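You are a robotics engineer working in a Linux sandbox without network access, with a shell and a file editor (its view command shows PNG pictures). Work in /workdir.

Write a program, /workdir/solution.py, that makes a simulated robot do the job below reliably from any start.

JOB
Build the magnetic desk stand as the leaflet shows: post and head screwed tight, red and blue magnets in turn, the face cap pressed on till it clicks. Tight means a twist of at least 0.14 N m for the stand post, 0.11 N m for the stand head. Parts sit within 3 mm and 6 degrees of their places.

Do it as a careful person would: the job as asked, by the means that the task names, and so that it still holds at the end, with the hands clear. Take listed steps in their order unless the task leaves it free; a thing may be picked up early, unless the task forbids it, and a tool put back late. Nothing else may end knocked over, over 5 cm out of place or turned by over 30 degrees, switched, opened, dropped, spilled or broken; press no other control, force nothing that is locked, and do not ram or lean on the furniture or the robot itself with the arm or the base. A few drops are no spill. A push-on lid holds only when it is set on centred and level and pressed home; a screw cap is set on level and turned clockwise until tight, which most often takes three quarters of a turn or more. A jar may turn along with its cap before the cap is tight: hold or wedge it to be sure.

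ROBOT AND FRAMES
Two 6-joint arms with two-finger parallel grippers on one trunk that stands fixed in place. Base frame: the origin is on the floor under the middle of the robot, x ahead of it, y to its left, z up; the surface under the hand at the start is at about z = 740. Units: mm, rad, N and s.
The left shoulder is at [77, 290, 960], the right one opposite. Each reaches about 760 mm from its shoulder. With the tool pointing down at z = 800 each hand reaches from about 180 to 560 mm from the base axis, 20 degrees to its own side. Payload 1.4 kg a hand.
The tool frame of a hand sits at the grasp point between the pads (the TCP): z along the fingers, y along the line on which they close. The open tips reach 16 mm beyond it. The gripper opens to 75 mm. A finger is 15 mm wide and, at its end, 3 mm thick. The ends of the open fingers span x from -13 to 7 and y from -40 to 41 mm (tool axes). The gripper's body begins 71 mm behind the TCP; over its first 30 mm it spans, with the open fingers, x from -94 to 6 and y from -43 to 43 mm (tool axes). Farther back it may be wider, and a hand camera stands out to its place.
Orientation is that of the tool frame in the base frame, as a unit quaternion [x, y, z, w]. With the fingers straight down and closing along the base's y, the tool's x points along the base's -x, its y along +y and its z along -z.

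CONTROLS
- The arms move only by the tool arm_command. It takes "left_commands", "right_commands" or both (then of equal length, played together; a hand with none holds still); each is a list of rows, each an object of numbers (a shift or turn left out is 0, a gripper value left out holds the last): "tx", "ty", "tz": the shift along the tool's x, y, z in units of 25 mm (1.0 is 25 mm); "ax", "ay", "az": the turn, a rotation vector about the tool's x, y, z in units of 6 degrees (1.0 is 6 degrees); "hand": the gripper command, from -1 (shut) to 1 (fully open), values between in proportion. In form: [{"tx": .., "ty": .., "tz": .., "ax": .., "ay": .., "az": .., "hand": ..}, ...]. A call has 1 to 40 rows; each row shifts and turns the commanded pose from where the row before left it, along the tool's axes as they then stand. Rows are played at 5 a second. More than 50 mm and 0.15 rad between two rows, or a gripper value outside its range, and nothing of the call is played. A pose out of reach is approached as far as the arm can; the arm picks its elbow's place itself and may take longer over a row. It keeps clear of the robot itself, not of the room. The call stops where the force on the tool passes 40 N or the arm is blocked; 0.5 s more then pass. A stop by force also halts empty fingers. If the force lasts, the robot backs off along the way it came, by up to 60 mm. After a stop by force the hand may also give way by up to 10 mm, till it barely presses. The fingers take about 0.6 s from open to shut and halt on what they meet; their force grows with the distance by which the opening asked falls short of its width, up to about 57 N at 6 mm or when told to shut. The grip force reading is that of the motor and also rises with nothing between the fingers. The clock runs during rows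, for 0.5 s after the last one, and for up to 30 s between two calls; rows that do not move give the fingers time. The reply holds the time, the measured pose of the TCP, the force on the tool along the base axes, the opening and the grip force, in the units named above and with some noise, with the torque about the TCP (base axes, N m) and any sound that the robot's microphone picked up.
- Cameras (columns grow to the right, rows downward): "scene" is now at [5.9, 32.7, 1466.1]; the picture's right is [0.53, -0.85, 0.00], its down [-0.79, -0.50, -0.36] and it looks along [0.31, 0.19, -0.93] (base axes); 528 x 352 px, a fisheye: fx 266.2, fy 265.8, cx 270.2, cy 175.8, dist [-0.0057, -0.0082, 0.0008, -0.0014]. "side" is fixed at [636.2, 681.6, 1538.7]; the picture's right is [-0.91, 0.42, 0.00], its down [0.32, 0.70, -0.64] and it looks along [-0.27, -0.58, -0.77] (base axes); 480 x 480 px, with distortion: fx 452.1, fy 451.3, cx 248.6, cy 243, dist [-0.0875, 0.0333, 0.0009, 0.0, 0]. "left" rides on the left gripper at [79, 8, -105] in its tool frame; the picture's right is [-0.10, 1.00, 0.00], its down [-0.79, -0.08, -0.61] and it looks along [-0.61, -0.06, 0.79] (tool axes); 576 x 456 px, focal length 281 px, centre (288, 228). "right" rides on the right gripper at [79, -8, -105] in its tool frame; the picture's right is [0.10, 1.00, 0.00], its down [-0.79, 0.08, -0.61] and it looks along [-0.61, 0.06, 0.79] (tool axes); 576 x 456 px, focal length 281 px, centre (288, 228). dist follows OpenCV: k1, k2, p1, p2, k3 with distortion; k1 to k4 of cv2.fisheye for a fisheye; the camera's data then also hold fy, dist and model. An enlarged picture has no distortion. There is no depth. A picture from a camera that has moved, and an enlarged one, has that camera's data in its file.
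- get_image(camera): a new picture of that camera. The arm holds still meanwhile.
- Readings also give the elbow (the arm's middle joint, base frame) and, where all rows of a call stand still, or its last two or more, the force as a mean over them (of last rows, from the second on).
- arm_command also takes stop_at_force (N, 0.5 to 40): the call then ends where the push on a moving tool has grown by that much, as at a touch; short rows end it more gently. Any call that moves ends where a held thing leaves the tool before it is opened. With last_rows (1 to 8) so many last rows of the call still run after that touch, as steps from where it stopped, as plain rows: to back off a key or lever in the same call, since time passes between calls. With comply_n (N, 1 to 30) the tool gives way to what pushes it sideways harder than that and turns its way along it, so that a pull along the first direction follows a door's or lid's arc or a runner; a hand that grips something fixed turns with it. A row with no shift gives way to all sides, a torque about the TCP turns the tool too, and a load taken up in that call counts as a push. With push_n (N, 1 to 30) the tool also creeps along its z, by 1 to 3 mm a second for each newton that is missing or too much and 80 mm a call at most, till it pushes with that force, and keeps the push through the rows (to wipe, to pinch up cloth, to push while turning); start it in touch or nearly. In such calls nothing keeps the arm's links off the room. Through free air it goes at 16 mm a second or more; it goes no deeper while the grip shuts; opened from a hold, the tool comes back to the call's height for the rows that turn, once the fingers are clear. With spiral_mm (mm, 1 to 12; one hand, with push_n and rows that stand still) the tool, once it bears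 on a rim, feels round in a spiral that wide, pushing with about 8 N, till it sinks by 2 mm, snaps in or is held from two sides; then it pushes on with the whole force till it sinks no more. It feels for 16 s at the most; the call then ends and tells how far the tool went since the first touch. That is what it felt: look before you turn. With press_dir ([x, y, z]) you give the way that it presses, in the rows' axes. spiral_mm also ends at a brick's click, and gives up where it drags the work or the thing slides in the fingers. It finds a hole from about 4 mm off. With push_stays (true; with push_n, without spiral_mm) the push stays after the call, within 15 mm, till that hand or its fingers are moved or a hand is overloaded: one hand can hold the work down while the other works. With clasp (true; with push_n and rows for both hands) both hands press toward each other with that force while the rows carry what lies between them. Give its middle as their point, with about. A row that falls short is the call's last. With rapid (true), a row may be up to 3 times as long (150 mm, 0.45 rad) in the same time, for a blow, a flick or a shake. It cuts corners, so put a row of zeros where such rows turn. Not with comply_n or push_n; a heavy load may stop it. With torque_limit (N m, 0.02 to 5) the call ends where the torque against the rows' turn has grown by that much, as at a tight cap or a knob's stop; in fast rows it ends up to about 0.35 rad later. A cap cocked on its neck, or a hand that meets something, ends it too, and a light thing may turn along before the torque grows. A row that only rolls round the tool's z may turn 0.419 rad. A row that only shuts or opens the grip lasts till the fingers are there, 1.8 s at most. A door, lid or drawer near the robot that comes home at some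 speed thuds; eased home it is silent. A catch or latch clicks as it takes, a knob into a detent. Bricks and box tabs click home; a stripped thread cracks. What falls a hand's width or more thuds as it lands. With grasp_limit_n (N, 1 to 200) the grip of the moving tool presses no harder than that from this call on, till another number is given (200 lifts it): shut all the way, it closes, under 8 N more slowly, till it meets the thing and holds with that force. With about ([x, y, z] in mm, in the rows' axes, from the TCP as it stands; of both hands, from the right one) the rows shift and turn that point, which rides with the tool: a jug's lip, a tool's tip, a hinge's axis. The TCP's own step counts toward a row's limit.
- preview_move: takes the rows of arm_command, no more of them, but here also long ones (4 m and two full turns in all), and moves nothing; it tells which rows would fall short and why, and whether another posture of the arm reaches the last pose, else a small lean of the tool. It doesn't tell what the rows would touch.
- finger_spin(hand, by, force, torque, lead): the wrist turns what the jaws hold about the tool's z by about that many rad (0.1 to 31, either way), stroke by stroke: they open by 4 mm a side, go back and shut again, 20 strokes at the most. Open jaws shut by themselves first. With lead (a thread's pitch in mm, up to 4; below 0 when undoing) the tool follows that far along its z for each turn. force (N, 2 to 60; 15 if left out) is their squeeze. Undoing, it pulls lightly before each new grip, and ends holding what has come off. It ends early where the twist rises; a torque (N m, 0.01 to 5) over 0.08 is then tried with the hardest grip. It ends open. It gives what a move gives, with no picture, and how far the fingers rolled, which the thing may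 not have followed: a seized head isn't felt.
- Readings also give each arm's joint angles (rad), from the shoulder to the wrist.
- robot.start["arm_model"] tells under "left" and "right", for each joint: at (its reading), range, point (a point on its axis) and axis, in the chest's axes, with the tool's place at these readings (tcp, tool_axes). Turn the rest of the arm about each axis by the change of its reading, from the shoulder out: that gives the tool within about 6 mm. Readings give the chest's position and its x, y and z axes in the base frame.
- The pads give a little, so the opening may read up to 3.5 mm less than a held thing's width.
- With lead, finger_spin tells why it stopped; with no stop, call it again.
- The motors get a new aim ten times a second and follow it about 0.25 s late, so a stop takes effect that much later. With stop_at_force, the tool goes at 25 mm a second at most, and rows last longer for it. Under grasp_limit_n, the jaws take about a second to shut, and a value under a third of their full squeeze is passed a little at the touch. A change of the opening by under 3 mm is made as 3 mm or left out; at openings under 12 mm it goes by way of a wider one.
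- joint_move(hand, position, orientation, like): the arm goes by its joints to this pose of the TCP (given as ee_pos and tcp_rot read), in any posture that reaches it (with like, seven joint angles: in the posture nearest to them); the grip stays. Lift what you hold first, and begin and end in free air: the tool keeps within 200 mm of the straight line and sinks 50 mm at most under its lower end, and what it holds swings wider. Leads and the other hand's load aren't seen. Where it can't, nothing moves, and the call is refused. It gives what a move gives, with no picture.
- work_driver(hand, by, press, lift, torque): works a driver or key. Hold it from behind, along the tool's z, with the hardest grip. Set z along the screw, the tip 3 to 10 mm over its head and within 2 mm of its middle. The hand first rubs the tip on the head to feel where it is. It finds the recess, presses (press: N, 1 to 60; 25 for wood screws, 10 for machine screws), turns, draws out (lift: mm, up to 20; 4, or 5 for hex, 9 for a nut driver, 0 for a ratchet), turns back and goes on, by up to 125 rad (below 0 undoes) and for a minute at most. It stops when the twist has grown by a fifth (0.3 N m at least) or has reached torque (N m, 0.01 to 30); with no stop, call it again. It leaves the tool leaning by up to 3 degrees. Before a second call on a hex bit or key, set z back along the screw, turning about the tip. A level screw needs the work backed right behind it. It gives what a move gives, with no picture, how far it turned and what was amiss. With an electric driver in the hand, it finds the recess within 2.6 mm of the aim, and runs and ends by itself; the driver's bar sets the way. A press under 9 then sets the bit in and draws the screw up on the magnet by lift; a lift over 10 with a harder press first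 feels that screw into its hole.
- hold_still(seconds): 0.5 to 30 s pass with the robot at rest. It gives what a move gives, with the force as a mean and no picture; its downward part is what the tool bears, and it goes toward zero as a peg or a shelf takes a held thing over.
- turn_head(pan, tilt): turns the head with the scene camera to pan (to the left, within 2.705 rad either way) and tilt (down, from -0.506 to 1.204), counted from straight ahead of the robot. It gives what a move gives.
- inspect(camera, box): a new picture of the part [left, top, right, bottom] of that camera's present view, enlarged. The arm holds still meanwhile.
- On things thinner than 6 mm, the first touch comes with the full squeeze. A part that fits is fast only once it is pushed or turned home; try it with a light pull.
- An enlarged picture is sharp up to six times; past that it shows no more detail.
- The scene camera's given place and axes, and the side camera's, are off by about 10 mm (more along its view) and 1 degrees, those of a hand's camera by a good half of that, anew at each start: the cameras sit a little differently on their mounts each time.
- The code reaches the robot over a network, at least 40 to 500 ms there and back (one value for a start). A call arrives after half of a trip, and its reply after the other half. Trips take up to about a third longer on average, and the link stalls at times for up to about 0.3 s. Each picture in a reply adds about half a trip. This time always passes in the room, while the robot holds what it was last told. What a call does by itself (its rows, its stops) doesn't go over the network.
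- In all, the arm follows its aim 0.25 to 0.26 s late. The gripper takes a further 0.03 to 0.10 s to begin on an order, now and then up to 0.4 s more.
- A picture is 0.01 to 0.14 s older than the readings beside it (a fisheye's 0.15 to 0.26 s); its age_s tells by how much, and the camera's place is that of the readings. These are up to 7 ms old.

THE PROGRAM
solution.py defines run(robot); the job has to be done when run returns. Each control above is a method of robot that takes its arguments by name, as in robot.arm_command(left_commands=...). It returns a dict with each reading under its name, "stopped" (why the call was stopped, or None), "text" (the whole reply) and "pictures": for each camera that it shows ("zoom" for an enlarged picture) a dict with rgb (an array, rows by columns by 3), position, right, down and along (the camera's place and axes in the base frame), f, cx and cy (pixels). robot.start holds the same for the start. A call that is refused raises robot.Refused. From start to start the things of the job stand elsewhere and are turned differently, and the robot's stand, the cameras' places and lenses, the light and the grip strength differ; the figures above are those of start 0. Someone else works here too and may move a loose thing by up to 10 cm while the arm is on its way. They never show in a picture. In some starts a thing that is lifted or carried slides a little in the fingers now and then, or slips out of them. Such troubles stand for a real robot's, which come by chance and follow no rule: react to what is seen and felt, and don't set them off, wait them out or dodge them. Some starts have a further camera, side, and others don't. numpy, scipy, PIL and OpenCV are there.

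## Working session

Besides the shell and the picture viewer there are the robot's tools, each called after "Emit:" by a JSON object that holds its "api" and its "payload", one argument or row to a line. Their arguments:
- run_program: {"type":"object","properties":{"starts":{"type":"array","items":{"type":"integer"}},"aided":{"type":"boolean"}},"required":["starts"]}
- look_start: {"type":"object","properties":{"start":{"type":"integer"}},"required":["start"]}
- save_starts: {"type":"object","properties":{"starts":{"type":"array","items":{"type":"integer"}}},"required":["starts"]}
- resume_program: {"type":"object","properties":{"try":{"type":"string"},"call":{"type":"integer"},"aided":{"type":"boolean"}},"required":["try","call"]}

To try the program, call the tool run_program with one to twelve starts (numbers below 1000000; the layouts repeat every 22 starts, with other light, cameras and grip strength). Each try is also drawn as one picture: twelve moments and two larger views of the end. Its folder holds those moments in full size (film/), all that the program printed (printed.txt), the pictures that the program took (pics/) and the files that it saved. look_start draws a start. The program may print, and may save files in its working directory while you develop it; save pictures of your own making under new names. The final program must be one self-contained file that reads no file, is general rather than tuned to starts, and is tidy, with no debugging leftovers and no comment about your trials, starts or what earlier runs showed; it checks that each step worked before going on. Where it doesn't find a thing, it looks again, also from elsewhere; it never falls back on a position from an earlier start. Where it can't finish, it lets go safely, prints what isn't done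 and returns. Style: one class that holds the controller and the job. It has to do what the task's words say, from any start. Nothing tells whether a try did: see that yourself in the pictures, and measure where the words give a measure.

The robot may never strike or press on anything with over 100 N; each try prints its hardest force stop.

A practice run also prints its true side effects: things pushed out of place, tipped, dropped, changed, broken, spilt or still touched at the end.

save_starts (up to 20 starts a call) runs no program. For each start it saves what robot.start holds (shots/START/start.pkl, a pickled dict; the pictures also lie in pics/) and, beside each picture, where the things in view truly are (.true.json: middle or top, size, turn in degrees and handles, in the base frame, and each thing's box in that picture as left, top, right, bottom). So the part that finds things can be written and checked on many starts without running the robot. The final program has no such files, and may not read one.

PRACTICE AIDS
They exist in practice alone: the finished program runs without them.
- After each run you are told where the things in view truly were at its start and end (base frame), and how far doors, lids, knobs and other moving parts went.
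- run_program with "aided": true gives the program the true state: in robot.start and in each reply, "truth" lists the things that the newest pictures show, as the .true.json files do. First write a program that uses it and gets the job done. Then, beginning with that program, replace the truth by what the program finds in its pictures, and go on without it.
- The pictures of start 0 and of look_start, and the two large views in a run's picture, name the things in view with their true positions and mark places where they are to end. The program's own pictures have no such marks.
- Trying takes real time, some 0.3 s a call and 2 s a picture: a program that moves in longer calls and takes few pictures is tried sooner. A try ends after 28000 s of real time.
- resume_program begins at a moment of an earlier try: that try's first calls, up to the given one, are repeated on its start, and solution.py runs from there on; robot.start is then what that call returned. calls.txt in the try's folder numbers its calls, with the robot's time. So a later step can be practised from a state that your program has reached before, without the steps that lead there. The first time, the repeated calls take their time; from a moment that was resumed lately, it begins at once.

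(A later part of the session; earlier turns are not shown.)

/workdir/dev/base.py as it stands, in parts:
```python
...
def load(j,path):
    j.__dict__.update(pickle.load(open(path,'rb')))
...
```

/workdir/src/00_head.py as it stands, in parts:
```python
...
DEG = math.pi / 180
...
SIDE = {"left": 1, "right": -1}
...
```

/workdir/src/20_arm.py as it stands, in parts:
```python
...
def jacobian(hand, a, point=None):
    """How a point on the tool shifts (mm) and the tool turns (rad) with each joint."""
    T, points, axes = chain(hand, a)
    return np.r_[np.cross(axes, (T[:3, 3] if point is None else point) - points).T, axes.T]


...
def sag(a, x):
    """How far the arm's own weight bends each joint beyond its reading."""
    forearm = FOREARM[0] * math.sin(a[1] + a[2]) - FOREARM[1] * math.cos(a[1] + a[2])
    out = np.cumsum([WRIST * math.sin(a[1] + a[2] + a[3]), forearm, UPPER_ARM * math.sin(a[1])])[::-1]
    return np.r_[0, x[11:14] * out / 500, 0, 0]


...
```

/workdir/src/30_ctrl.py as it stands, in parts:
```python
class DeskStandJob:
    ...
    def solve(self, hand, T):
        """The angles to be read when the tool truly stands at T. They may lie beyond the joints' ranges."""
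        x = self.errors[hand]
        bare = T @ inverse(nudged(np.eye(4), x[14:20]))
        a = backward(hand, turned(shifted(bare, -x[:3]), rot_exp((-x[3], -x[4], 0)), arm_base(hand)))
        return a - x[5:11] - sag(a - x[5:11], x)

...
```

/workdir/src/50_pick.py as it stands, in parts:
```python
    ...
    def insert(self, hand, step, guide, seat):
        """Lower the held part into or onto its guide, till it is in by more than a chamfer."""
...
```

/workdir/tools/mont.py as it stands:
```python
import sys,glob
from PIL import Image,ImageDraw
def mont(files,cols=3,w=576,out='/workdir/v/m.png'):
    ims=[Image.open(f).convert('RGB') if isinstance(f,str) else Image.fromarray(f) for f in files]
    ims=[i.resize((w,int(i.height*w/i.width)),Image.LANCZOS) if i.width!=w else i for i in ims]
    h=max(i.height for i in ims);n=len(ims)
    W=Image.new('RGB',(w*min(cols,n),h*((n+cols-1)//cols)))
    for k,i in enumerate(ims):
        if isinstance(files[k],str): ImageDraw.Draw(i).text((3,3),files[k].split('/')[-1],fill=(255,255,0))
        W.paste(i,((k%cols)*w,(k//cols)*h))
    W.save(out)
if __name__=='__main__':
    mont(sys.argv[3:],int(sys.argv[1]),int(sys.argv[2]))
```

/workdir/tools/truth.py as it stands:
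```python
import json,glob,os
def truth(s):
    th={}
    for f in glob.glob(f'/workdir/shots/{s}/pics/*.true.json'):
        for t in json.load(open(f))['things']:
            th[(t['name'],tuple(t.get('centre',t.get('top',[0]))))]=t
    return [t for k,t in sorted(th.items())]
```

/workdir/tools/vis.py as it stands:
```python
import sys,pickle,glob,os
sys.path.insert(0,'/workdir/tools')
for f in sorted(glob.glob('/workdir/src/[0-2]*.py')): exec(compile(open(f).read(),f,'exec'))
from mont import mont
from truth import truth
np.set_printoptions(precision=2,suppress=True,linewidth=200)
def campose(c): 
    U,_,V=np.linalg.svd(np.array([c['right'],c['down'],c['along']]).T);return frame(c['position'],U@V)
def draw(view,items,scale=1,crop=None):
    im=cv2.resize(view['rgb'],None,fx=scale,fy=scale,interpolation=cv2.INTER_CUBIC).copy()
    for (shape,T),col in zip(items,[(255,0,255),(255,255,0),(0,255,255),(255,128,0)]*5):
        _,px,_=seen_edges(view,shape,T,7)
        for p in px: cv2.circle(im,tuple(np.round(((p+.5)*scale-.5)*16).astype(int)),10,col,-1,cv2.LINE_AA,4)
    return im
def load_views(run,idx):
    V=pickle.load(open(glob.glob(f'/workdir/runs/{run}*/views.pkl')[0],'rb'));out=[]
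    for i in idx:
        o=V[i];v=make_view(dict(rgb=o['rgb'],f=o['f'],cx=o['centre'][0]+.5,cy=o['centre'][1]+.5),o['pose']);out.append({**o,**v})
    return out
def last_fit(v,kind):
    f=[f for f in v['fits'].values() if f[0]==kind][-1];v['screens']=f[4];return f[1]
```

```bash
cd /workdir && python3 - <<'E'
import sys;sys.path.insert(0,'tools')
from vis import *
for run,kind,a,b in(('024_start3','cover',0,17),('024_start0','post',1,22)):
    W=[w for w in pickle.load(open('runs/%s/wr.pkl'%run,'rb')) if w[5]==kind]
    for h,aim,q,F,M,held in W[a:b]:print(h[0],q/DEG,'lag',(aim-q)/DEG,F)
    print()
E
python3 tools/mont.py 3 400 runs/024_start0/v/0{48,49,50}.png runs/024_start3/v/0{55,58,64}.png
```

```text
l [-0.63 38.99 92.77 36.87 -0.65 -0.81] lag [-0.31 -2.2   0.12  0.53  0.06  0.11] [1.6, 0.0, -2.3]
l [-0.7  25.71 93.39 49.1  -0.64 -0.71] lag [-0.24 -1.66 -0.33  1.12  0.03  0.01] [0.9, -0.4, -1.2]
l [-34.43  53.31  45.01  70.71   0.44  -5.09] lag [-0.02  0.84 -0.67  0.32  0.72 -0.36] [-4.8, 2.8, -2.5]
l [-34.41  60.4   43.88  64.78   0.11  -4.59] lag [ 0.4   0.09  0.27 -1.99 -0.8   0.8 ] [-4.0, 3.1, -1.6]
l [-34.43  61.56  42.38  63.89   0.59  -4.69] lag [ 0.26  0.14  1.69 -1.58  0.67 -0.63] [-1.1, 0.3, -0.2]
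l [-34.47  61.51  41.22  65.21   0.53  -4.69] lag [ 0.29 -0.65  1.35 -1.81  0.1   0.23] [-4.7, 2.0, -1.3]
l [-34.47  61.48  40.14  65.83   0.7   -4.69] lag [ 0.29 -0.66  1.26 -1.11 -0.14  0.21] [-0.8, 0.2, -0.6]
l [-34.5   61.47  38.93  66.74   0.73  -4.69] lag [ 0.33 -0.68  1.4  -1.41  0.01  0.22] [-2.4, 1.6, -0.6]
l [-34.47  61.48  38.21  67.31   0.72  -4.68] lag [ 0.3  -0.71  0.92 -1.06  0.05  0.21] [-0.1, -0.8, -0.6]
l [-34.51  61.43  35.78  68.37   0.79  -4.8 ] lag [ 0.34 -0.64  2.61 -1.56 -0.04  0.33] [-0.8, 0.6, -0.4]
l [-34.6   61.72  33.03  70.62   0.92  -4.93] lag [ 0.43 -0.99  2.94 -2.73 -0.09  0.35] [-2.4, 2.2, -0.6]
l [-34.54  61.7   30.98  71.89   0.91  -4.98] lag [ 0.37 -0.67  2.24 -1.76  0.04  0.27] [-1.7, 1.0, -1.5]
l [-34.53  61.74  29.58  73.11   0.92  -5.  ] lag [ 0.36 -0.74  1.59 -1.71  0.03  0.24] [-1.1, 0.2, -1.1]
l [-34.41  61.83  27.6   74.05   0.92  -5.03] lag [ 0.23 -0.79  2.16 -1.44  0.04  0.24] [-1.2, 0.4, -0.5]
l [-34.51  61.9   25.63  75.71   0.57  -5.08] lag [ 0.34 -0.76  2.16 -2.15  0.38  0.27] [0.8, -1.5, 0.0]
l [-34.49  61.89  25.3   75.87   0.99  -5.2 ] lag [ 0.31 -0.68  0.52 -0.66 -0.38  0.34] [-2.7, 1.5, -1.2]
l [-34.48  62.5   22.97  77.53   0.69  -5.21] lag [ 0.31 -1.3   2.52 -2.15  0.34  0.23] [0.9, -0.4, -0.6]

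l [-16.06  41.11  67.92  58.8    2.3    4.67] lag [-0.15 -2.31  0.01  0.31 -0.12 -0.11] [1.6, -0.9, -1.2]
l [-32.9   53.68  45.78  67.4    3.27  -1.9 ] lag [ 0.19  1.31 -1.17  0.76  0.44 -0.74] [-4.4, 3.6, -2.4]
l [-32.79  54.9   45.78  67.31   3.11  -1.89] lag [ 0.21  1.41 -0.2  -0.08  0.06 -0.1 ] [-1.3, 0.8, 0.2]
l [-32.74  54.81  45.72  67.36   3.41  -1.87] lag [ 0.16 -0.36 -0.15 -0.2  -0.39 -0.11] [-0.2, 0.2, -1.1]
l [-32.84  54.86  45.6   66.6    3.5   -1.88] lag [ 0.26 -0.49 -0.09  0.6  -0.2  -0.08] [3.1, -2.3, -0.3]
l [-32.86  54.79  45.73  66.97   3.81  -1.88] lag [ 0.27 -0.37 -0.34 -0.54 -0.4  -0.09] [1.4, -1.3, -0.4]
l [-32.8   54.78  45.78  66.98   3.63  -1.87] lag [ 0.21 -0.44 -0.26 -0.17  0.08 -0.1 ] [-1.6, 0.7, -1.1]
l [-32.8   54.81  45.69  66.47   3.6   -1.9 ] lag [ 0.21 -0.47 -0.12  0.35 -0.07 -0.06] [0.8, -0.4, -0.4]
l [-32.74  54.81  45.79  66.57   3.63  -1.88] lag [ 0.15 -0.44 -0.3  -0.26 -0.12 -0.11] [-2.7, 1.4, -1.3]
l [-32.72  54.76  45.51  67.42   3.41  -1.89] lag [ 0.14 -0.4   0.07 -1.01  0.12 -0.07] [-3.2, 3.1, -1.4]
l [-32.77  54.8   45.4   66.99   3.4   -1.87] lag [ 0.19 -0.49 -0.09  0.27 -0.08 -0.12] [-0.1, 0.9, -2.0]
l [-32.79  54.8   45.38  66.98   3.51  -1.87] lag [ 0.2  -0.44 -0.2  -0.15 -0.21 -0.09] [0.3, 0.4, -0.9]
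l [-32.73  54.75  44.78  67.2    3.51  -1.88] lag [ 0.15 -0.39  0.39 -0.38 -0.1  -0.08] [-1.0, 1.7, -1.2]
l [-32.71  54.68  44.92  67.74   3.51  -1.89] lag [ 0.13 -0.38 -0.35 -0.7  -0.09 -0.08] [-3.0, 1.0, -1.5]
l [-32.74  54.79  44.71  67.51   3.41  -1.88] lag [ 0.15 -0.55  0.01  0.07  0.   -0.09] [0.8, -0.8, -0.4]
l [-32.75  54.76  44.82  67.48   3.42  -1.89] lag [ 0.17 -0.41 -0.33 -0.14 -0.11 -0.09] [-0.9, 0.5, -1.6]
l [-32.79  56.3   44.8   67.4    3.29  -1.89] lag [ 0.21  2.68 -0.19 -0.07  0.03 -0.08] [-2.2, 0.7, 3.1]
```

View /workdir/v/m.png

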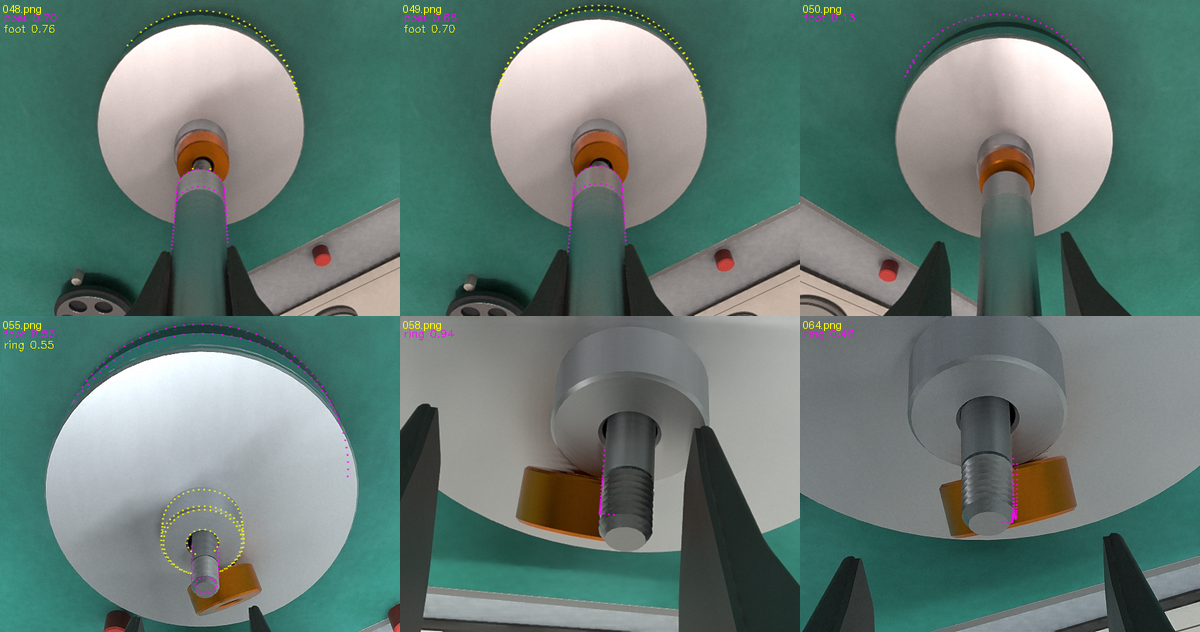

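```bash
cd /workdir && cat > tools/lagfit.py <<'E'
import sys;sys.path.insert(0,'/workdir/tools')
from vis import *
for run in sys.argv[1:]:
  for hand in SIDE:
    W=[w for w in pickle.load(open('runs/%s/wr.pkl'%run,'rb')) if w[0]==hand]
    A=[];b=[];idx=[]
    for p,w in zip(W,W[1:]):
        d=w[2]-p[2];J=jacobian(hand,w[1],np.array([400.,0,850]));Ji=np.linalg.inv(J)
        g=np.r_[0,sag(w[2],np.r_[np.zeros(11),1,1,1,np.zeros(6)])[1:4],0,0]
        for i in range(6):
            if abs(d[i])>3*DEG:
                r=np.zeros(15);r[:6]=-Ji[i]*np.r_[1,1,1,DEG,DEG,DEG]/DEG;r[6+i]=np.sign(d[i])
                if 1<=i<=3:r[11+i]=g[i]
                A.append(r);b.append((w[1]-w[2])[i]/DEG);idx.append(i)
    A=np.array(A);b=np.array(b);idx=np.array(idx)
    x=np.linalg.solve(A.T@A+np.diag([.003]*3+[.1]*3+[.01]*9),A.T@b);r=A@x-b
    print(run,hand,len(b),'E',x[:6],'half',x[6:12],'grav',x[12:],'res',np.array([r[idx==i].std() for i in range(6)]))
E
python3 tools/lagfit.py 024_start0 024_start3 023_start0; python3 - <<'E'
import pickle
for s in (0,3):
    d=pickle.load(open('/workdir/shots/%d/start.pkl'%s,'rb'));print([ (k,d[k]) for k in d if 'ee_pos' in k or 'tcp_rot' in k or 'angles' in k])
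    print(d['arm_model']['left'])
E
```

```text
024_start0 left 150 E [-1.62 -0.27 -0.98  0.05  0.16 -0.25] half [0.16 1.3  1.03 0.7  0.7  0.73] grav [-0.14 -0.17 -3.99] res [0.21 0.37 0.44 0.38 0.12 0.25]
024_start0 right 60 E [-0.32  1.48 -0.2   0.14  0.11 -0.03] half [0.42 1.22 1.14 0.68 0.77 0.91] grav [ 0.04 -0.53 -2.94] res [0.09 0.44 0.5  0.37 0.2  0.23]
024_start3 left 214 E [-1.68  1.14 -0.26  0.46  0.45  0.02] half [ 0.13  1.19 -0.52  0.7   0.67  0.76] grav [-0.3   0.43  6.37] res [0.28 0.57 2.12 0.7  0.23 0.23]
024_start3 right 104 E [-0.68 -0.73  1.52 -0.09 -0.12  0.16] half [0.12 1.36 0.96 0.59 0.86 0.76] grav [-0.17 -0.9   0.06] res [0.26 0.44 0.46 0.46 0.16 0.25]
023_start0 left 72 E [-1.2   0.01  1.83 -0.1  -0.03 -0.19] half [0.22 1.22 0.86 0.71 0.68 0.82] grav [-0.7   0.22 -3.  ] res [0.19 0.28 0.22 0.22 0.15 0.13]
023_start0 right 60 E [-0.25  0.07 -1.11 -0.02  0.11 -0.02] half [0.42 1.25 1.07 0.65 0.77 0.8 ] grav [ 0.02 -0.39 -2.61] res [0.07 0.42 0.29 0.3  0.08 0.13]
[('left_ee_pos', [306.7, 125.8, 992.7]), ('left_tcp_rot', [0.007, 1.0, -0.005, -0.002]), ('left_joint angles', [0.536, 0.257, 0.0, 1.485, 1.398, 1.56, 0.522]), ('right_ee_pos', [296.9, -152.0, 998.8]), ('right_tcp_rot', [-0.004, 1.0, 0.003, -0.003]), ('right_joint angles', [0.48, 0.18, 0.0, 1.557, 1.408, 1.56, 0.473])]
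{'at': [0.53634, 0.25674, 0.0, 1.48493, 1.39749, 1.55945, 0.52185], 'range': [[-2.58309, 3.01942], [-1.53589, 2.05949], [0.0, 0.0], [0.03491, 3.05433], [-1.53589, 1.53589], [0.03491, 3.10669], [-2.05949, 2.05949]], 'point': [[60.0, 300.0, -40.9], [77.2, 289.8, 0.0], [77.2, 289.8, 0.0], [134.8, 255.5, 255.3], [351.1, 126.9, 272.8], [385.2, 106.7, 198.9], [351.2, 126.5, 163.5]], 'axis': [[0.0, 0.0, -1.0], [0.511, 0.8596, 0.0], [0.0, 0.0, 0.0], [0.511, 0.8596, 0.0], [0.511, 0.8596, 0.0], [0.8596, -0.511, 0.0025], [0.0036, 0.011, 0.9999]], 'slides': [False, False, False, False, False, False, False], 'tcp': [306.7, 125.7, 32.7], 'tool_axes': [[-0.9999, 0.0146, 0.0035], [0.0145, 0.9998, -0.0111], [-0.0036, -0.011, -0.9999]]}
[('left_ee_pos', [258.5, 82.8, 1022.5]), ('left_tcp_rot', [0.008, 1.0, -0.003, 0.001]), ('left_joint angles', [0.73, 0.216, 0.0, 1.414, 1.506, 1.567, 0.716]), ('right_ee_pos', [329.8, -215.0, 965.8]), ('right_tcp_rot', [-0.004, 1.0, 0.004, -0.003]), ('right_joint angles', [0.26, 0.204, 0.0, 1.655, 1.283, 1.56, 0.251])]
{'at': [0.7299, 0.21712, 0.0, 1.41424, 1.50604, 1.56731, 0.71489], 'range': [[-2.58309, 3.01942], [-1.53589, 2.05949], [0.0, 0.0], [0.03491, 3.05433], [-1.53589, 1.53589], [0.03491, 3.10669], [-2.05949, 2.05949]], 'point': [[60.0, 300.0, -40.9], [74.9, 286.6, 0.0], [74.9, 286.6, 0.0], [117.3, 248.7, 257.8], [302.2, 83.2, 302.8], [331.9, 56.7, 229.0], [302.5, 82.8, 193.5]], 'axis': [[0.0, 0.0, -1.0], [0.6668, 0.7452, 0.0], [0.0, 0.0, 0.0], [0.6668, 0.7452, 0.0], [0.6668, 0.7452, 0.0], [0.7452, -0.6668, 0.0042], [-0.0009, 0.0053, 1.0]], 'slides': [False, False, False, False, False, False, False], 'tcp': [258.6, 82.8, 62.5], 'tool_axes': [[-0.9999, 0.015, -0.0009], [0.015, 0.9999, -0.0053], [0.0009, -0.0053, -1.0]]}
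```

```bash
cd /workdir && wc -l src/*.py dev/*.py tools/*.py && cat build.sh && ls runs | tail -5
```

```text
    69 src/00_head.py
   322 src/10_geom.py
   131 src/15_parts.py
    69 src/20_arm.py
    98 src/25_find.py
   322 src/30_ctrl.py
   161 src/40_survey.py
   242 src/50_pick.py
    53 src/60_screw.py
    35 src/70_job.py
    97 dev/base.py
    25 dev/kin.py
    19 dev/mini.py
    24 dev/t1.py
    18 dev/t2.py
    12 dev/t3.py
     9 dev/t4.py
    15 dev/t5.py
    22 dev/t6.py
    56 dev/t7.py
    23 dev/t_survey.py
    26 tools/camerr.py
    17 tools/lagfit.py
    27 tools/m1.py
    13 tools/m2.py
    11 tools/m3.py
    30 tools/m4.py
    29 tools/m5.py
    14 tools/m6.py
    49 tools/m7.py
    21 tools/m8.py
    21 tools/m9.py
    13 tools/mont.py
    17 tools/plot.py
    35 tools/shapefit.py
    26 tools/sv.py
     8 tools/tiles.py
     7 tools/truth.py
    21 tools/vis.py
  2207 total
#!/bin/bash
# usage: build.sh [dev tail file]; without one builds the final program
cd /workdir
if [ -n "$1" ]; then cat src/[0-8]*.py "$@" > solution.py; else cat src/*.py > solution.py; fi
python3 -m py_compile solution.py
021_start0
022_start0
023_start0
024_start0
024_start3
```

```bash
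cd /workdir && cat src/00_head.py src/10_geom.py
```

```text
"""Builds the magnetic desk stand with two soft arms, steered by their hand cameras."""
import collections
import functools
import itertools
import math

import cv2
import numpy as np
from scipy.optimize import least_squares
from scipy.spatial import ConvexHull
from scipy.spatial.transform import Rotation

Trouble = RuntimeError      # a step did not work out

DEG = math.pi / 180
UP = np.array([0.0, 0.0, 1.0])

# The arm (mm, rad). Joints: base, shoulder, elbow, wrist pitch, wrist swing, roll.
SIDE = {"left": 1, "right": -1}
UPPER_ARM, FOREARM, WRIST, TOOL = 264.0, (245.0, 60.0), 73.6, np.array([44.0, 0.0, 166.75])
JOINT_LOW = np.array([-2.0, -1.0, 0.45, -1.5, -1.45, -2.03])
JOINT_HIGH = np.array([2.0, 1.9, 2.75, 1.5, 1.45, 2.03])
DEAD_BAND = np.array([0.2, 1.3, 0.9, 0.7, 0.5, 0.7]) * DEG          # how far friction keeps a joint behind its aim
KICK = np.array([1.0, 2.2, 2.0, 1.3, 1.1, 1.3]) * DEG               # the shortest pulse of the aim that moves it
KICK_GAIN = np.array([0.4, 0.8, 0.8, 0.42, 0.32, 0.35])
ALL_JOINTS = np.ones(6, bool)
ELBOW_STILL = np.array([1, 1, 0, 1, 1, 1], bool)
WRIST_JOINTS = np.array([0, 0, 0, 1, 1, 1], bool)
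SHOULDER = np.array([0, 1, 0, 0, 0, 0], bool)
STIFFNESS = np.array([80.0, 80.0, 80.0, 10.0, 10.0, 10.0])        # N m / rad
ARM_SPREAD = np.r_[12, 12, 7, np.array([0.8, 0.8, 2, 3, 3, 4, 3, 4, 0.7, 0.7, 0.7]) * DEG,
                   2.5, 1.5, 2.5, np.array([0.6, 0.6, 0.6]) * DEG]

SIGHTING = (0.8, 0.8, 0.5, 0.15, 0.15, 0.2)                          # what play in the joints adds (mm, degrees)
EDGE_WEIGHT = 0.25        # worth of one edge point, in 1 / px^2

# The bench (mm).
TABLE, MAT = 740.0, 752.0
PALLET = (150.0, 350.0)   # half sizes
PEGS = ((75, 135, 0), (75, -135, 0))
STOCK = {"foot": 1, "cover": 1, "head": 1, "cap": 1, "ballast": 2, "post": 1, "ring": 1, "red": 3, "blue": 3}
DECKS = {"foot": (50, 8.2), "cover": (50, 13), "head": (29.5, 23)}   # what can carry a thing: its radius and height

# Colours in Lab: the hues (degrees) between which each lies, and its least chroma.
COLOURS = {"mat": (160, 215, 13), "red": (5, 45, 26), "ring": (48, 95, 30), "blue": (262, 305, 20)}
CLEAR_SHARE = {"foot": 0.65, "cover": 0.58, "head": 0.65, "cap": 0.62, "ballast": 0.85, "post": 0.55}

# How a part is held: its width, the fingertips' height over its bottom, the play on each side, the squeeze (N).
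Grip = collections.namedtuple("Grip", "width height play squeeze")
GRIPS = {"ballast": Grip(54, 6, 7, 40), "cover": Grip(25, 15.5, 8, 40), "ring": Grip(24, 2.5, 7, 30),
         "post": Grip(20, 45, 8, 40), "head": Grip(59, 9, 7, 40), "red": Grip(12, 5, 5, 25),
         "blue": Grip(12, 5, 5, 25), "cap": Grip(59, 4, 7, 25)}

SCREW_GRIP = {"post": 45, "head": 3}

LEANS = {"red": (0, 12, 24), "blue": (0, 12, 24), "ring": (0, 15, 30, 45), "ballast": (0, 15, 30)}   # rights itself from
TIPS = np.array([1.5, 0, 14])   # the point between the fingertips, in the tool frame

# A way to move a part: the hand, its pitch and yaw on the part, and its yaw and the part's lean at the goal.
Way = collections.namedtuple("Way", "cost part pose hand pitch yaw final lean", defaults=[None] * 6)
AWKWARD = 45

# The order of the leaflet: each part's kind, the part that guides it, its height over that part's bottom,
# how far above its seat it meets its guide, and how far below that it is surely in.
Step = collections.namedtuple("Step", "kind guide height entry depth")
STEPS = [Step("ballast", "foot", 3.6, 4.4, 2.3)] * 2 + [
    Step("cover", "foot", 9.4, 35, 2.3), Step("ring", "foot", 34.3, 20, 2.3), Step("post", "foot", 44.3, 10, 2.3),
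    Step("head", "post", 84.3, 10, 2.3)] + [Step("red", "head", 19, 4, 2.3)] * 3 + [
    Step("blue", "head", 19, 4, 2.3)] * 3 + [Step("cap", "head", 19, 4, 1)]

# ---------------------------------------------------------------- geometry

def unit(v):
    v = np.asarray(v, float)
    return v / (np.linalg.norm(v, axis=-1, keepdims=True) + 1e-12)


def rot_x(a):
    c, s = math.cos(a), math.sin(a)
    return np.array([[1, 0, 0], [0, c, -s], [0, s, c]])


def rot_y(a):
    c, s = math.cos(a), math.sin(a)
    return np.array([[c, 0, s], [0, 1, 0], [-s, 0, c]])


def rot_z(a):
    c, s = math.cos(a), math.sin(a)
    return np.array([[c, -s, 0], [s, c, 0], [0, 0, 1]])


def rot_exp(w):
    return cv2.Rodrigues(np.asarray(w, float).reshape(3, 1))[0]


def rot_log(R):
    axis = np.array([R[2, 1] - R[1, 2], R[0, 2] - R[2, 0], R[1, 0] - R[0, 1]]) / 2
    sine = math.sqrt(axis @ axis)
    cosine = (R[0, 0] + R[1, 1] + R[2, 2] - 1) / 2
    if cosine < -0.99:
        return Rotation.from_matrix(R).as_rotvec()
    return axis * (math.atan2(sine, cosine) / sine if sine > 1e-12 else 1.0)


def rot_between(a, b):
    """The shortest turn that takes direction a to direction b."""
    a, b = unit(a), unit(b)
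    axis = np.cross(a, b)
    return rot_exp(unit(axis) * math.atan2(np.linalg.norm(axis), a @ b))


def frame(p=(0, 0, 0), R=None):
    T = np.eye(4)
    T[:3, 3] = p
    if R is not None:
        T[:3, :3] = R
    return T


def inverse(T):
    return frame(-T[:3, :3].T @ T[:3, 3], T[:3, :3].T)


def apply(T, points):
    return np.asarray(points, float) @ T[:3, :3].T + T[:3, 3]


def nudged(T, xi):
    """T shifted by xi[:3] and turned by xi[3:], both along its own axes."""
    return T @ frame(xi[:3], rot_exp(xi[3:]))


def offset(A, B):
    """The xi with nudged(A, xi) == B."""
    D = inverse(A) @ B
    return np.r_[D[:3, 3], rot_log(D[:3, :3])]


def shifted(T, d):
    return frame(T[:3, 3] + d, T[:3, :3])


def turned(T, R, about):
    return frame(about + R @ (T[:3, 3] - about), R @ T[:3, :3])


def heading(v):
    return math.atan2(v[1], v[0])


def wrap(a, period=2 * math.pi):
    return (a + period / 2) % period - period / 2


def tilt_of(T):
    return math.acos(min(1.0, max(-1.0, T[2, 2])))


# ---------------------------------------------------------------- shapes and their edges

def prism(r, z0, z1, x=0.0, y=0.0):
    """An upright cylinder as half-spaces n.p <= d."""
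    a = np.arange(24) * math.pi / 12
    n = np.c_[np.cos(a), np.sin(a), 0 * a]
    return np.r_[np.c_[n, 0.985 * r - 0.1 + n @ (x, y, 0)], [[0, 0, 1, z1 - 0.1], [0, 0, -1, -z0 - 0.1]]]


def hull(points):
    planes = np.unique(ConvexHull(points).equations.round(6), axis=0)
    return planes * (1, 1, 1, -1)


def corners(lo, hi):
    return np.array(list(itertools.product(*zip(lo, hi))), float)


def rectangle(a, b, z, x=0.0):
    c = [(x - a, -b, z), (x + a, -b, z), (x + a, b, z), (x - a, b, z)]
    return [(c[i], c[(i + 1) % 4]) for i in range(4)]


def placed(solids, T):
    out = []
    for s in solids:
        n = s[:, :3] @ T[:3, :3].T
        out.append(np.c_[n, s[:, 3] + n @ T[:3, 3]])
    return out


def hidden(points, eye, solids):
    """Which points have one of the convex solids between them and the eye."""
    out = np.zeros(len(points), bool)
    for s in solids:
        room = s[:, 3] - points @ s[:, :3].T
        rate = (eye - points) @ s[:, :3].T
        t = room / np.where(np.abs(rate) < 1e-9, 1e-9, rate)
        enter = np.maximum(np.where(rate < 0, t, -np.inf).max(1), 0)
        leave = np.minimum(np.where(rate >= 0, t, np.inf).min(1), 1)
        out |= leave > enter
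    return out


def outline(shape, eye, step):
    """Points and tangents of a shape's edges as seen from eye (all in the shape's axes)."""
    points, tangents = [], []
    for x, y, z, r, half in shape.get("circles", ()):
        n = int(np.clip(2 * math.pi * r / step, 16, 120))
        a = heading(eye) + (np.arange(n) + 0.5) * 2 * math.pi / n
        a = a[half * (np.cos(a - heading(eye)) - r / math.hypot(eye[0], eye[1], 1)) >= 0]
        points.append(np.c_[x + r * np.cos(a), y + r * np.sin(a), z + 0 * a])
        tangents.append(np.c_[-np.sin(a), np.cos(a), 0 * a])
    lines = list(shape.get("lines", ()))
    for r, z0, z1 in shape.get("walls", ()):
        far = math.hypot(eye[0], eye[1])
        if far > 1.2 * r:
            for side in (-1, 1):
                a = heading(eye) + side * math.acos(r / far)
                lines.append(((r * math.cos(a), r * math.sin(a), z0), (r * math.cos(a), r * math.sin(a), z1)))
    for a, b in lines:
        a, b = np.array(a, float), np.array(b, float)
        n = int(np.clip(np.linalg.norm(b - a) / step, 2, 40))
        points.append(a + np.outer((np.arange(n) + 0.5) / n, b - a))
        tangents.append(np.tile(unit(b - a), (n, 1)))
    return np.vstack(points), np.vstack(tangents)


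def project(view, points):
    q = (np.asarray(points, float) - view["pose"][:3, 3]) @ view["pose"][:3, :3]
    return q[..., :2] / np.maximum(q[..., 2:], 1e-3) * view["f"] + view["centre"]


def sight(view, pixels):
    """Unit rays through pixels, in the base frame."""
    d = (np.asarray(pixels, float) - view["centre"]) / view["f"]
    return unit(np.concatenate([d, np.ones(d.shape[:-1] + (1,))], -1) @ view["pose"][:3, :3].T)


def on_level(view, pixels, z):
    eye, d = view["pose"][:3, 3], sight(view, pixels)
    return eye + d * ((z - eye[2]) / np.minimum(d[..., 2:], -1e-3))


def make_view(picture, pose):
    lab = cv2.cvtColor(picture["rgb"].astype(np.float32) / 255, cv2.COLOR_RGB2Lab)
    lab = cv2.GaussianBlur(lab, (0, 0), 0.9)
    grain = float(np.median(np.linalg.norm(lab[:, 2:] - lab[:, :-2], axis=2))) / 2
    return {"rgb": picture["rgb"], "lab": lab, "grain": max(grain, 0.12), "pose": pose, "f": picture["f"],
            "centre": np.array([picture["cx"], picture["cy"]]) - 0.5, "screens": []}


def seen_edges(view, shape, T, spacing=5.0):
    """The edge points of a shape at pose T that the view should show, with their normals in the picture."""
    eye = view["pose"][:3, 3]
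    own_eye = apply(inverse(T), eye)
    points, tangents = outline(shape, own_eye, spacing * np.linalg.norm(own_eye) / view["f"])
    world = apply(T, points)
    px = project(view, world)
    along = project(view, apply(T, points + 0.1 * tangents)) - px
    height, width = view["lab"].shape[:2]
    keep = (px > 4).all(1) & (px < (width - 5, height - 5)).all(1)
    keep &= ~hidden(points, own_eye, shape.get("solids", ())) & ~hidden(world, eye, view["screens"])
    along = unit(along[keep])
    return points[keep], px[keep], np.c_[-along[:, 1], along[:, 0]]


def probe_edges(view, px, normals, reach):
    """For each point, the step along its normal to the likeliest edge, and how clear that edge is (0 to 1)."""
    s = np.arange(-math.ceil(reach) - 2, math.ceil(reach) + 3, dtype=np.float32)
    along = np.c_[normals[:, 1], -normals[:, 0]]
    profile = 0
    for side in (-1.5, 0, 1.5):
        grid = ((px + side * along)[:, None] + normals[:, None] * s[:, None]).astype(np.float32)
        profile = profile + cv2.remap(view["lab"], grid, None, cv2.INTER_LINEAR, borderMode=cv2.BORDER_REPLICATE)
    slope = np.linalg.norm(profile[:, 2:] - profile[:, :-2], axis=2) / 6
    before, mid, after = slope[:, :-2], slope[:, 1:-1], slope[:, 2:]
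    peak = (mid >= before) & (mid > after)
    at = s[2:-2] + 0.5 * (before - after) / np.minimum(before - 2 * mid + after, -1e-6) * peak
    clear = peak * mid ** 2 / (mid ** 2 + (4 * view["grain"]) ** 2)
    best = np.argmax(clear * mid ** 0.3 * np.exp(-(at / reach) ** 2), axis=1)
    rows = np.arange(len(px))
    return at[rows, best], clear[rows, best]


def edge_rates(view, T, points, normals):
    """Where a shape's points show, and how far they move along their normals as the shape is nudged."""
    C = inverse(view["pose"]) @ T
    q = apply(C, points)
    flat = q[:, :2] / q[:, 2:]
    push = np.c_[normals, -(normals * flat).sum(1)] * view["f"] / q[:, 2:] @ C[:3, :3]
    return flat * view["f"] + view["centre"], np.c_[push, np.cross(points, push)]


def fit_shape(view, shape, T, prior, reaches=(10, 6, 4, 2.5, 2)):
    """Pull a shape's edges onto the picture's edges.

    prior is (pose, information) about the shape's own axes. Returns the pose, the information that the picture
    alone gives, and the share of the edges that were found. Rounded edges make a part look a little larger or
    smaller, and so nearer or farther, than it is; the fit allows for that."""
    depth = np.r_[(T[:3, 3] - view["pose"][:3, 3]) @ T[:3, :3], 0, 0, 0] * (0.003 if shape.get("exact") else 0.01)
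    loose = loosened(prior[1], np.outer(depth, depth))
    for reach in reaches:
        points, px, normals = seen_edges(view, shape, T)
        if len(points) < 12:
            return T, np.zeros((6, 6)), 0.0
        step, clear = probe_edges(view, px, normals, reach)
        goal = px + normals * step[:, None]
        for _ in range(3):
            px, J = edge_rates(view, T, points, normals)
            miss = ((goal - px) * normals).sum(1)
            weight = clear / (1 + (miss / (0.3 * reach)) ** 2) ** 2 * EDGE_WEIGHT
            info = J.T @ (J * weight[:, None])
            T = nudged(T, np.linalg.solve(info + loose, J.T @ (weight * miss) + loose @ offset(T, prior[0])))
    share = float(np.mean(clear * np.exp(-(miss / 1.5) ** 2)))
    return nudged(T, depth * (depth @ loose @ offset(T, prior[0]))), loosened(info, np.outer(depth, depth)), share


def loosened(info, variance):
    return np.linalg.inv(np.linalg.inv(info + spread(*[300] * 6)) + variance)


def grown(image, radius):
    return cv2.dilate(image, cv2.getStructuringElement(cv2.MORPH_ELLIPSE, (2 * int(radius) + 1,) * 2))


def edge_maps(view, slack):
    """For 12 directions, how clear an edge across that direction lies within slack pixels."""
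    if "edges" not in view:
        gx, gy = (cv2.Sobel(view["lab"], cv2.CV_32F, i, 1 - i, scale=1 / 8) for i in (1, 0))
        xx, xy, yy = (gx * gx).sum(2), (gx * gy).sum(2), (gy * gy).sum(2)
        view["edges"] = []
        for a in np.arange(12) * math.pi / 12:
            c, s = math.cos(a), math.sin(a)
            across = np.maximum(c * c * xx + 2 * c * s * xy + s * s * yy, 0)
            power = np.maximum(np.sqrt(across) - 2 * np.sqrt(np.maximum(xx + yy - across, 0)), 0)
            power = cv2.GaussianBlur(power, (0, 0), 1.0) ** 2
            view["edges"].append(power / (power + (3 * view["grain"]) ** 2))
    if view.get("slack") != slack:
        view["slack"] = slack
        view["maps"] = np.stack([cv2.GaussianBlur(grown(m, slack), (0, 0), 0.5 * slack) for m in view["edges"]])
    return view["maps"]


def best_shifts(view, maps, shape, poses, shifts, apart, count):
    """Try each pose at each shift; returns for each pose the best few (score, pose, shift), apart pixels apart."""
    height, width = maps.shape[1:]
    found = []
    for T in poses:
        points, _, normals = seen_edges(view, shape, T, spacing=9.0)
        if len(points) < 8:
            continue
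        pick = np.linspace(0, len(points) - 1, min(len(points), 70)).astype(int)
        bins = np.round(np.arctan2(normals[pick, 1], normals[pick, 0]) * 12 / math.pi).astype(int) % 12
        px = np.round(project(view, apply(T, points[pick]) + shifts[:, None])).astype(int)
        score = maps[bins, px[..., 1].clip(0, height - 1), px[..., 0].clip(0, width - 1)].mean(1)
        middle = px.mean(1)
        for _ in range(count):
            i = int(np.argmax(score))
            found.append((score[i], T, shifts[i]))
            score[np.linalg.norm(middle - middle[i], axis=1) < apart] = -1
    return found


def scan_shape(view, shape, poses, shifts, slack, count):
    """The best few (pose, shift) of all poses at all shifts."""
    found = best_shifts(view, edge_maps(view, slack), shape, poses, shifts, 3 * slack, count)
    return [(T, shift) for _, T, shift in sorted(found, key=lambda f: -f[0])[:count]]


def find_shape(view, shape, poses, doubt, info, deep=0, slack=None):
    """Search for a shape within doubt mm of some poses, across the line of sight, and fit it with info as prior."""
    to_it = poses[0][:3, 3] - view["pose"][:3, 3]
    pixel = np.linalg.norm(to_it) / view["f"]
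    slack = slack or int(np.clip(doubt / pixel / 20, 3, 7))
    shifts = lattice((doubt, doubt, deep), (slack * pixel, slack * pixel, max(deep / 2, 1))) @ rot_between(UP, -to_it).T
    guesses = [(poses[0], np.zeros(3))] + scan_shape(view, shape, poses, shifts, slack, 4)
    reaches = (3 * slack, 2 * slack, min(5, 2 * slack), min(3.5, 2 * slack), 2.5, 2)
    return max((fit_shape(view, shape, shifted(T, shift), (T, info), reaches) for T, shift in guesses),
               key=lambda fit: fit[2])


def spread(*sigmas):
    """An information matrix from six spreads: three in mm, three in degrees."""
    return np.diag(np.r_[sigmas[:3], np.radians(sigmas[3:])] ** -2.0)


def lattice(half, step):
    """Shifts on a grid of the given half-widths and steps along x, y and z."""
    axes = [np.arange(-int(h / s), int(h / s) + 1) * s for h, s in zip(half, np.broadcast_to(step, 3))]
    return np.stack(np.meshgrid(*axes), -1).reshape(-1, 3)
```

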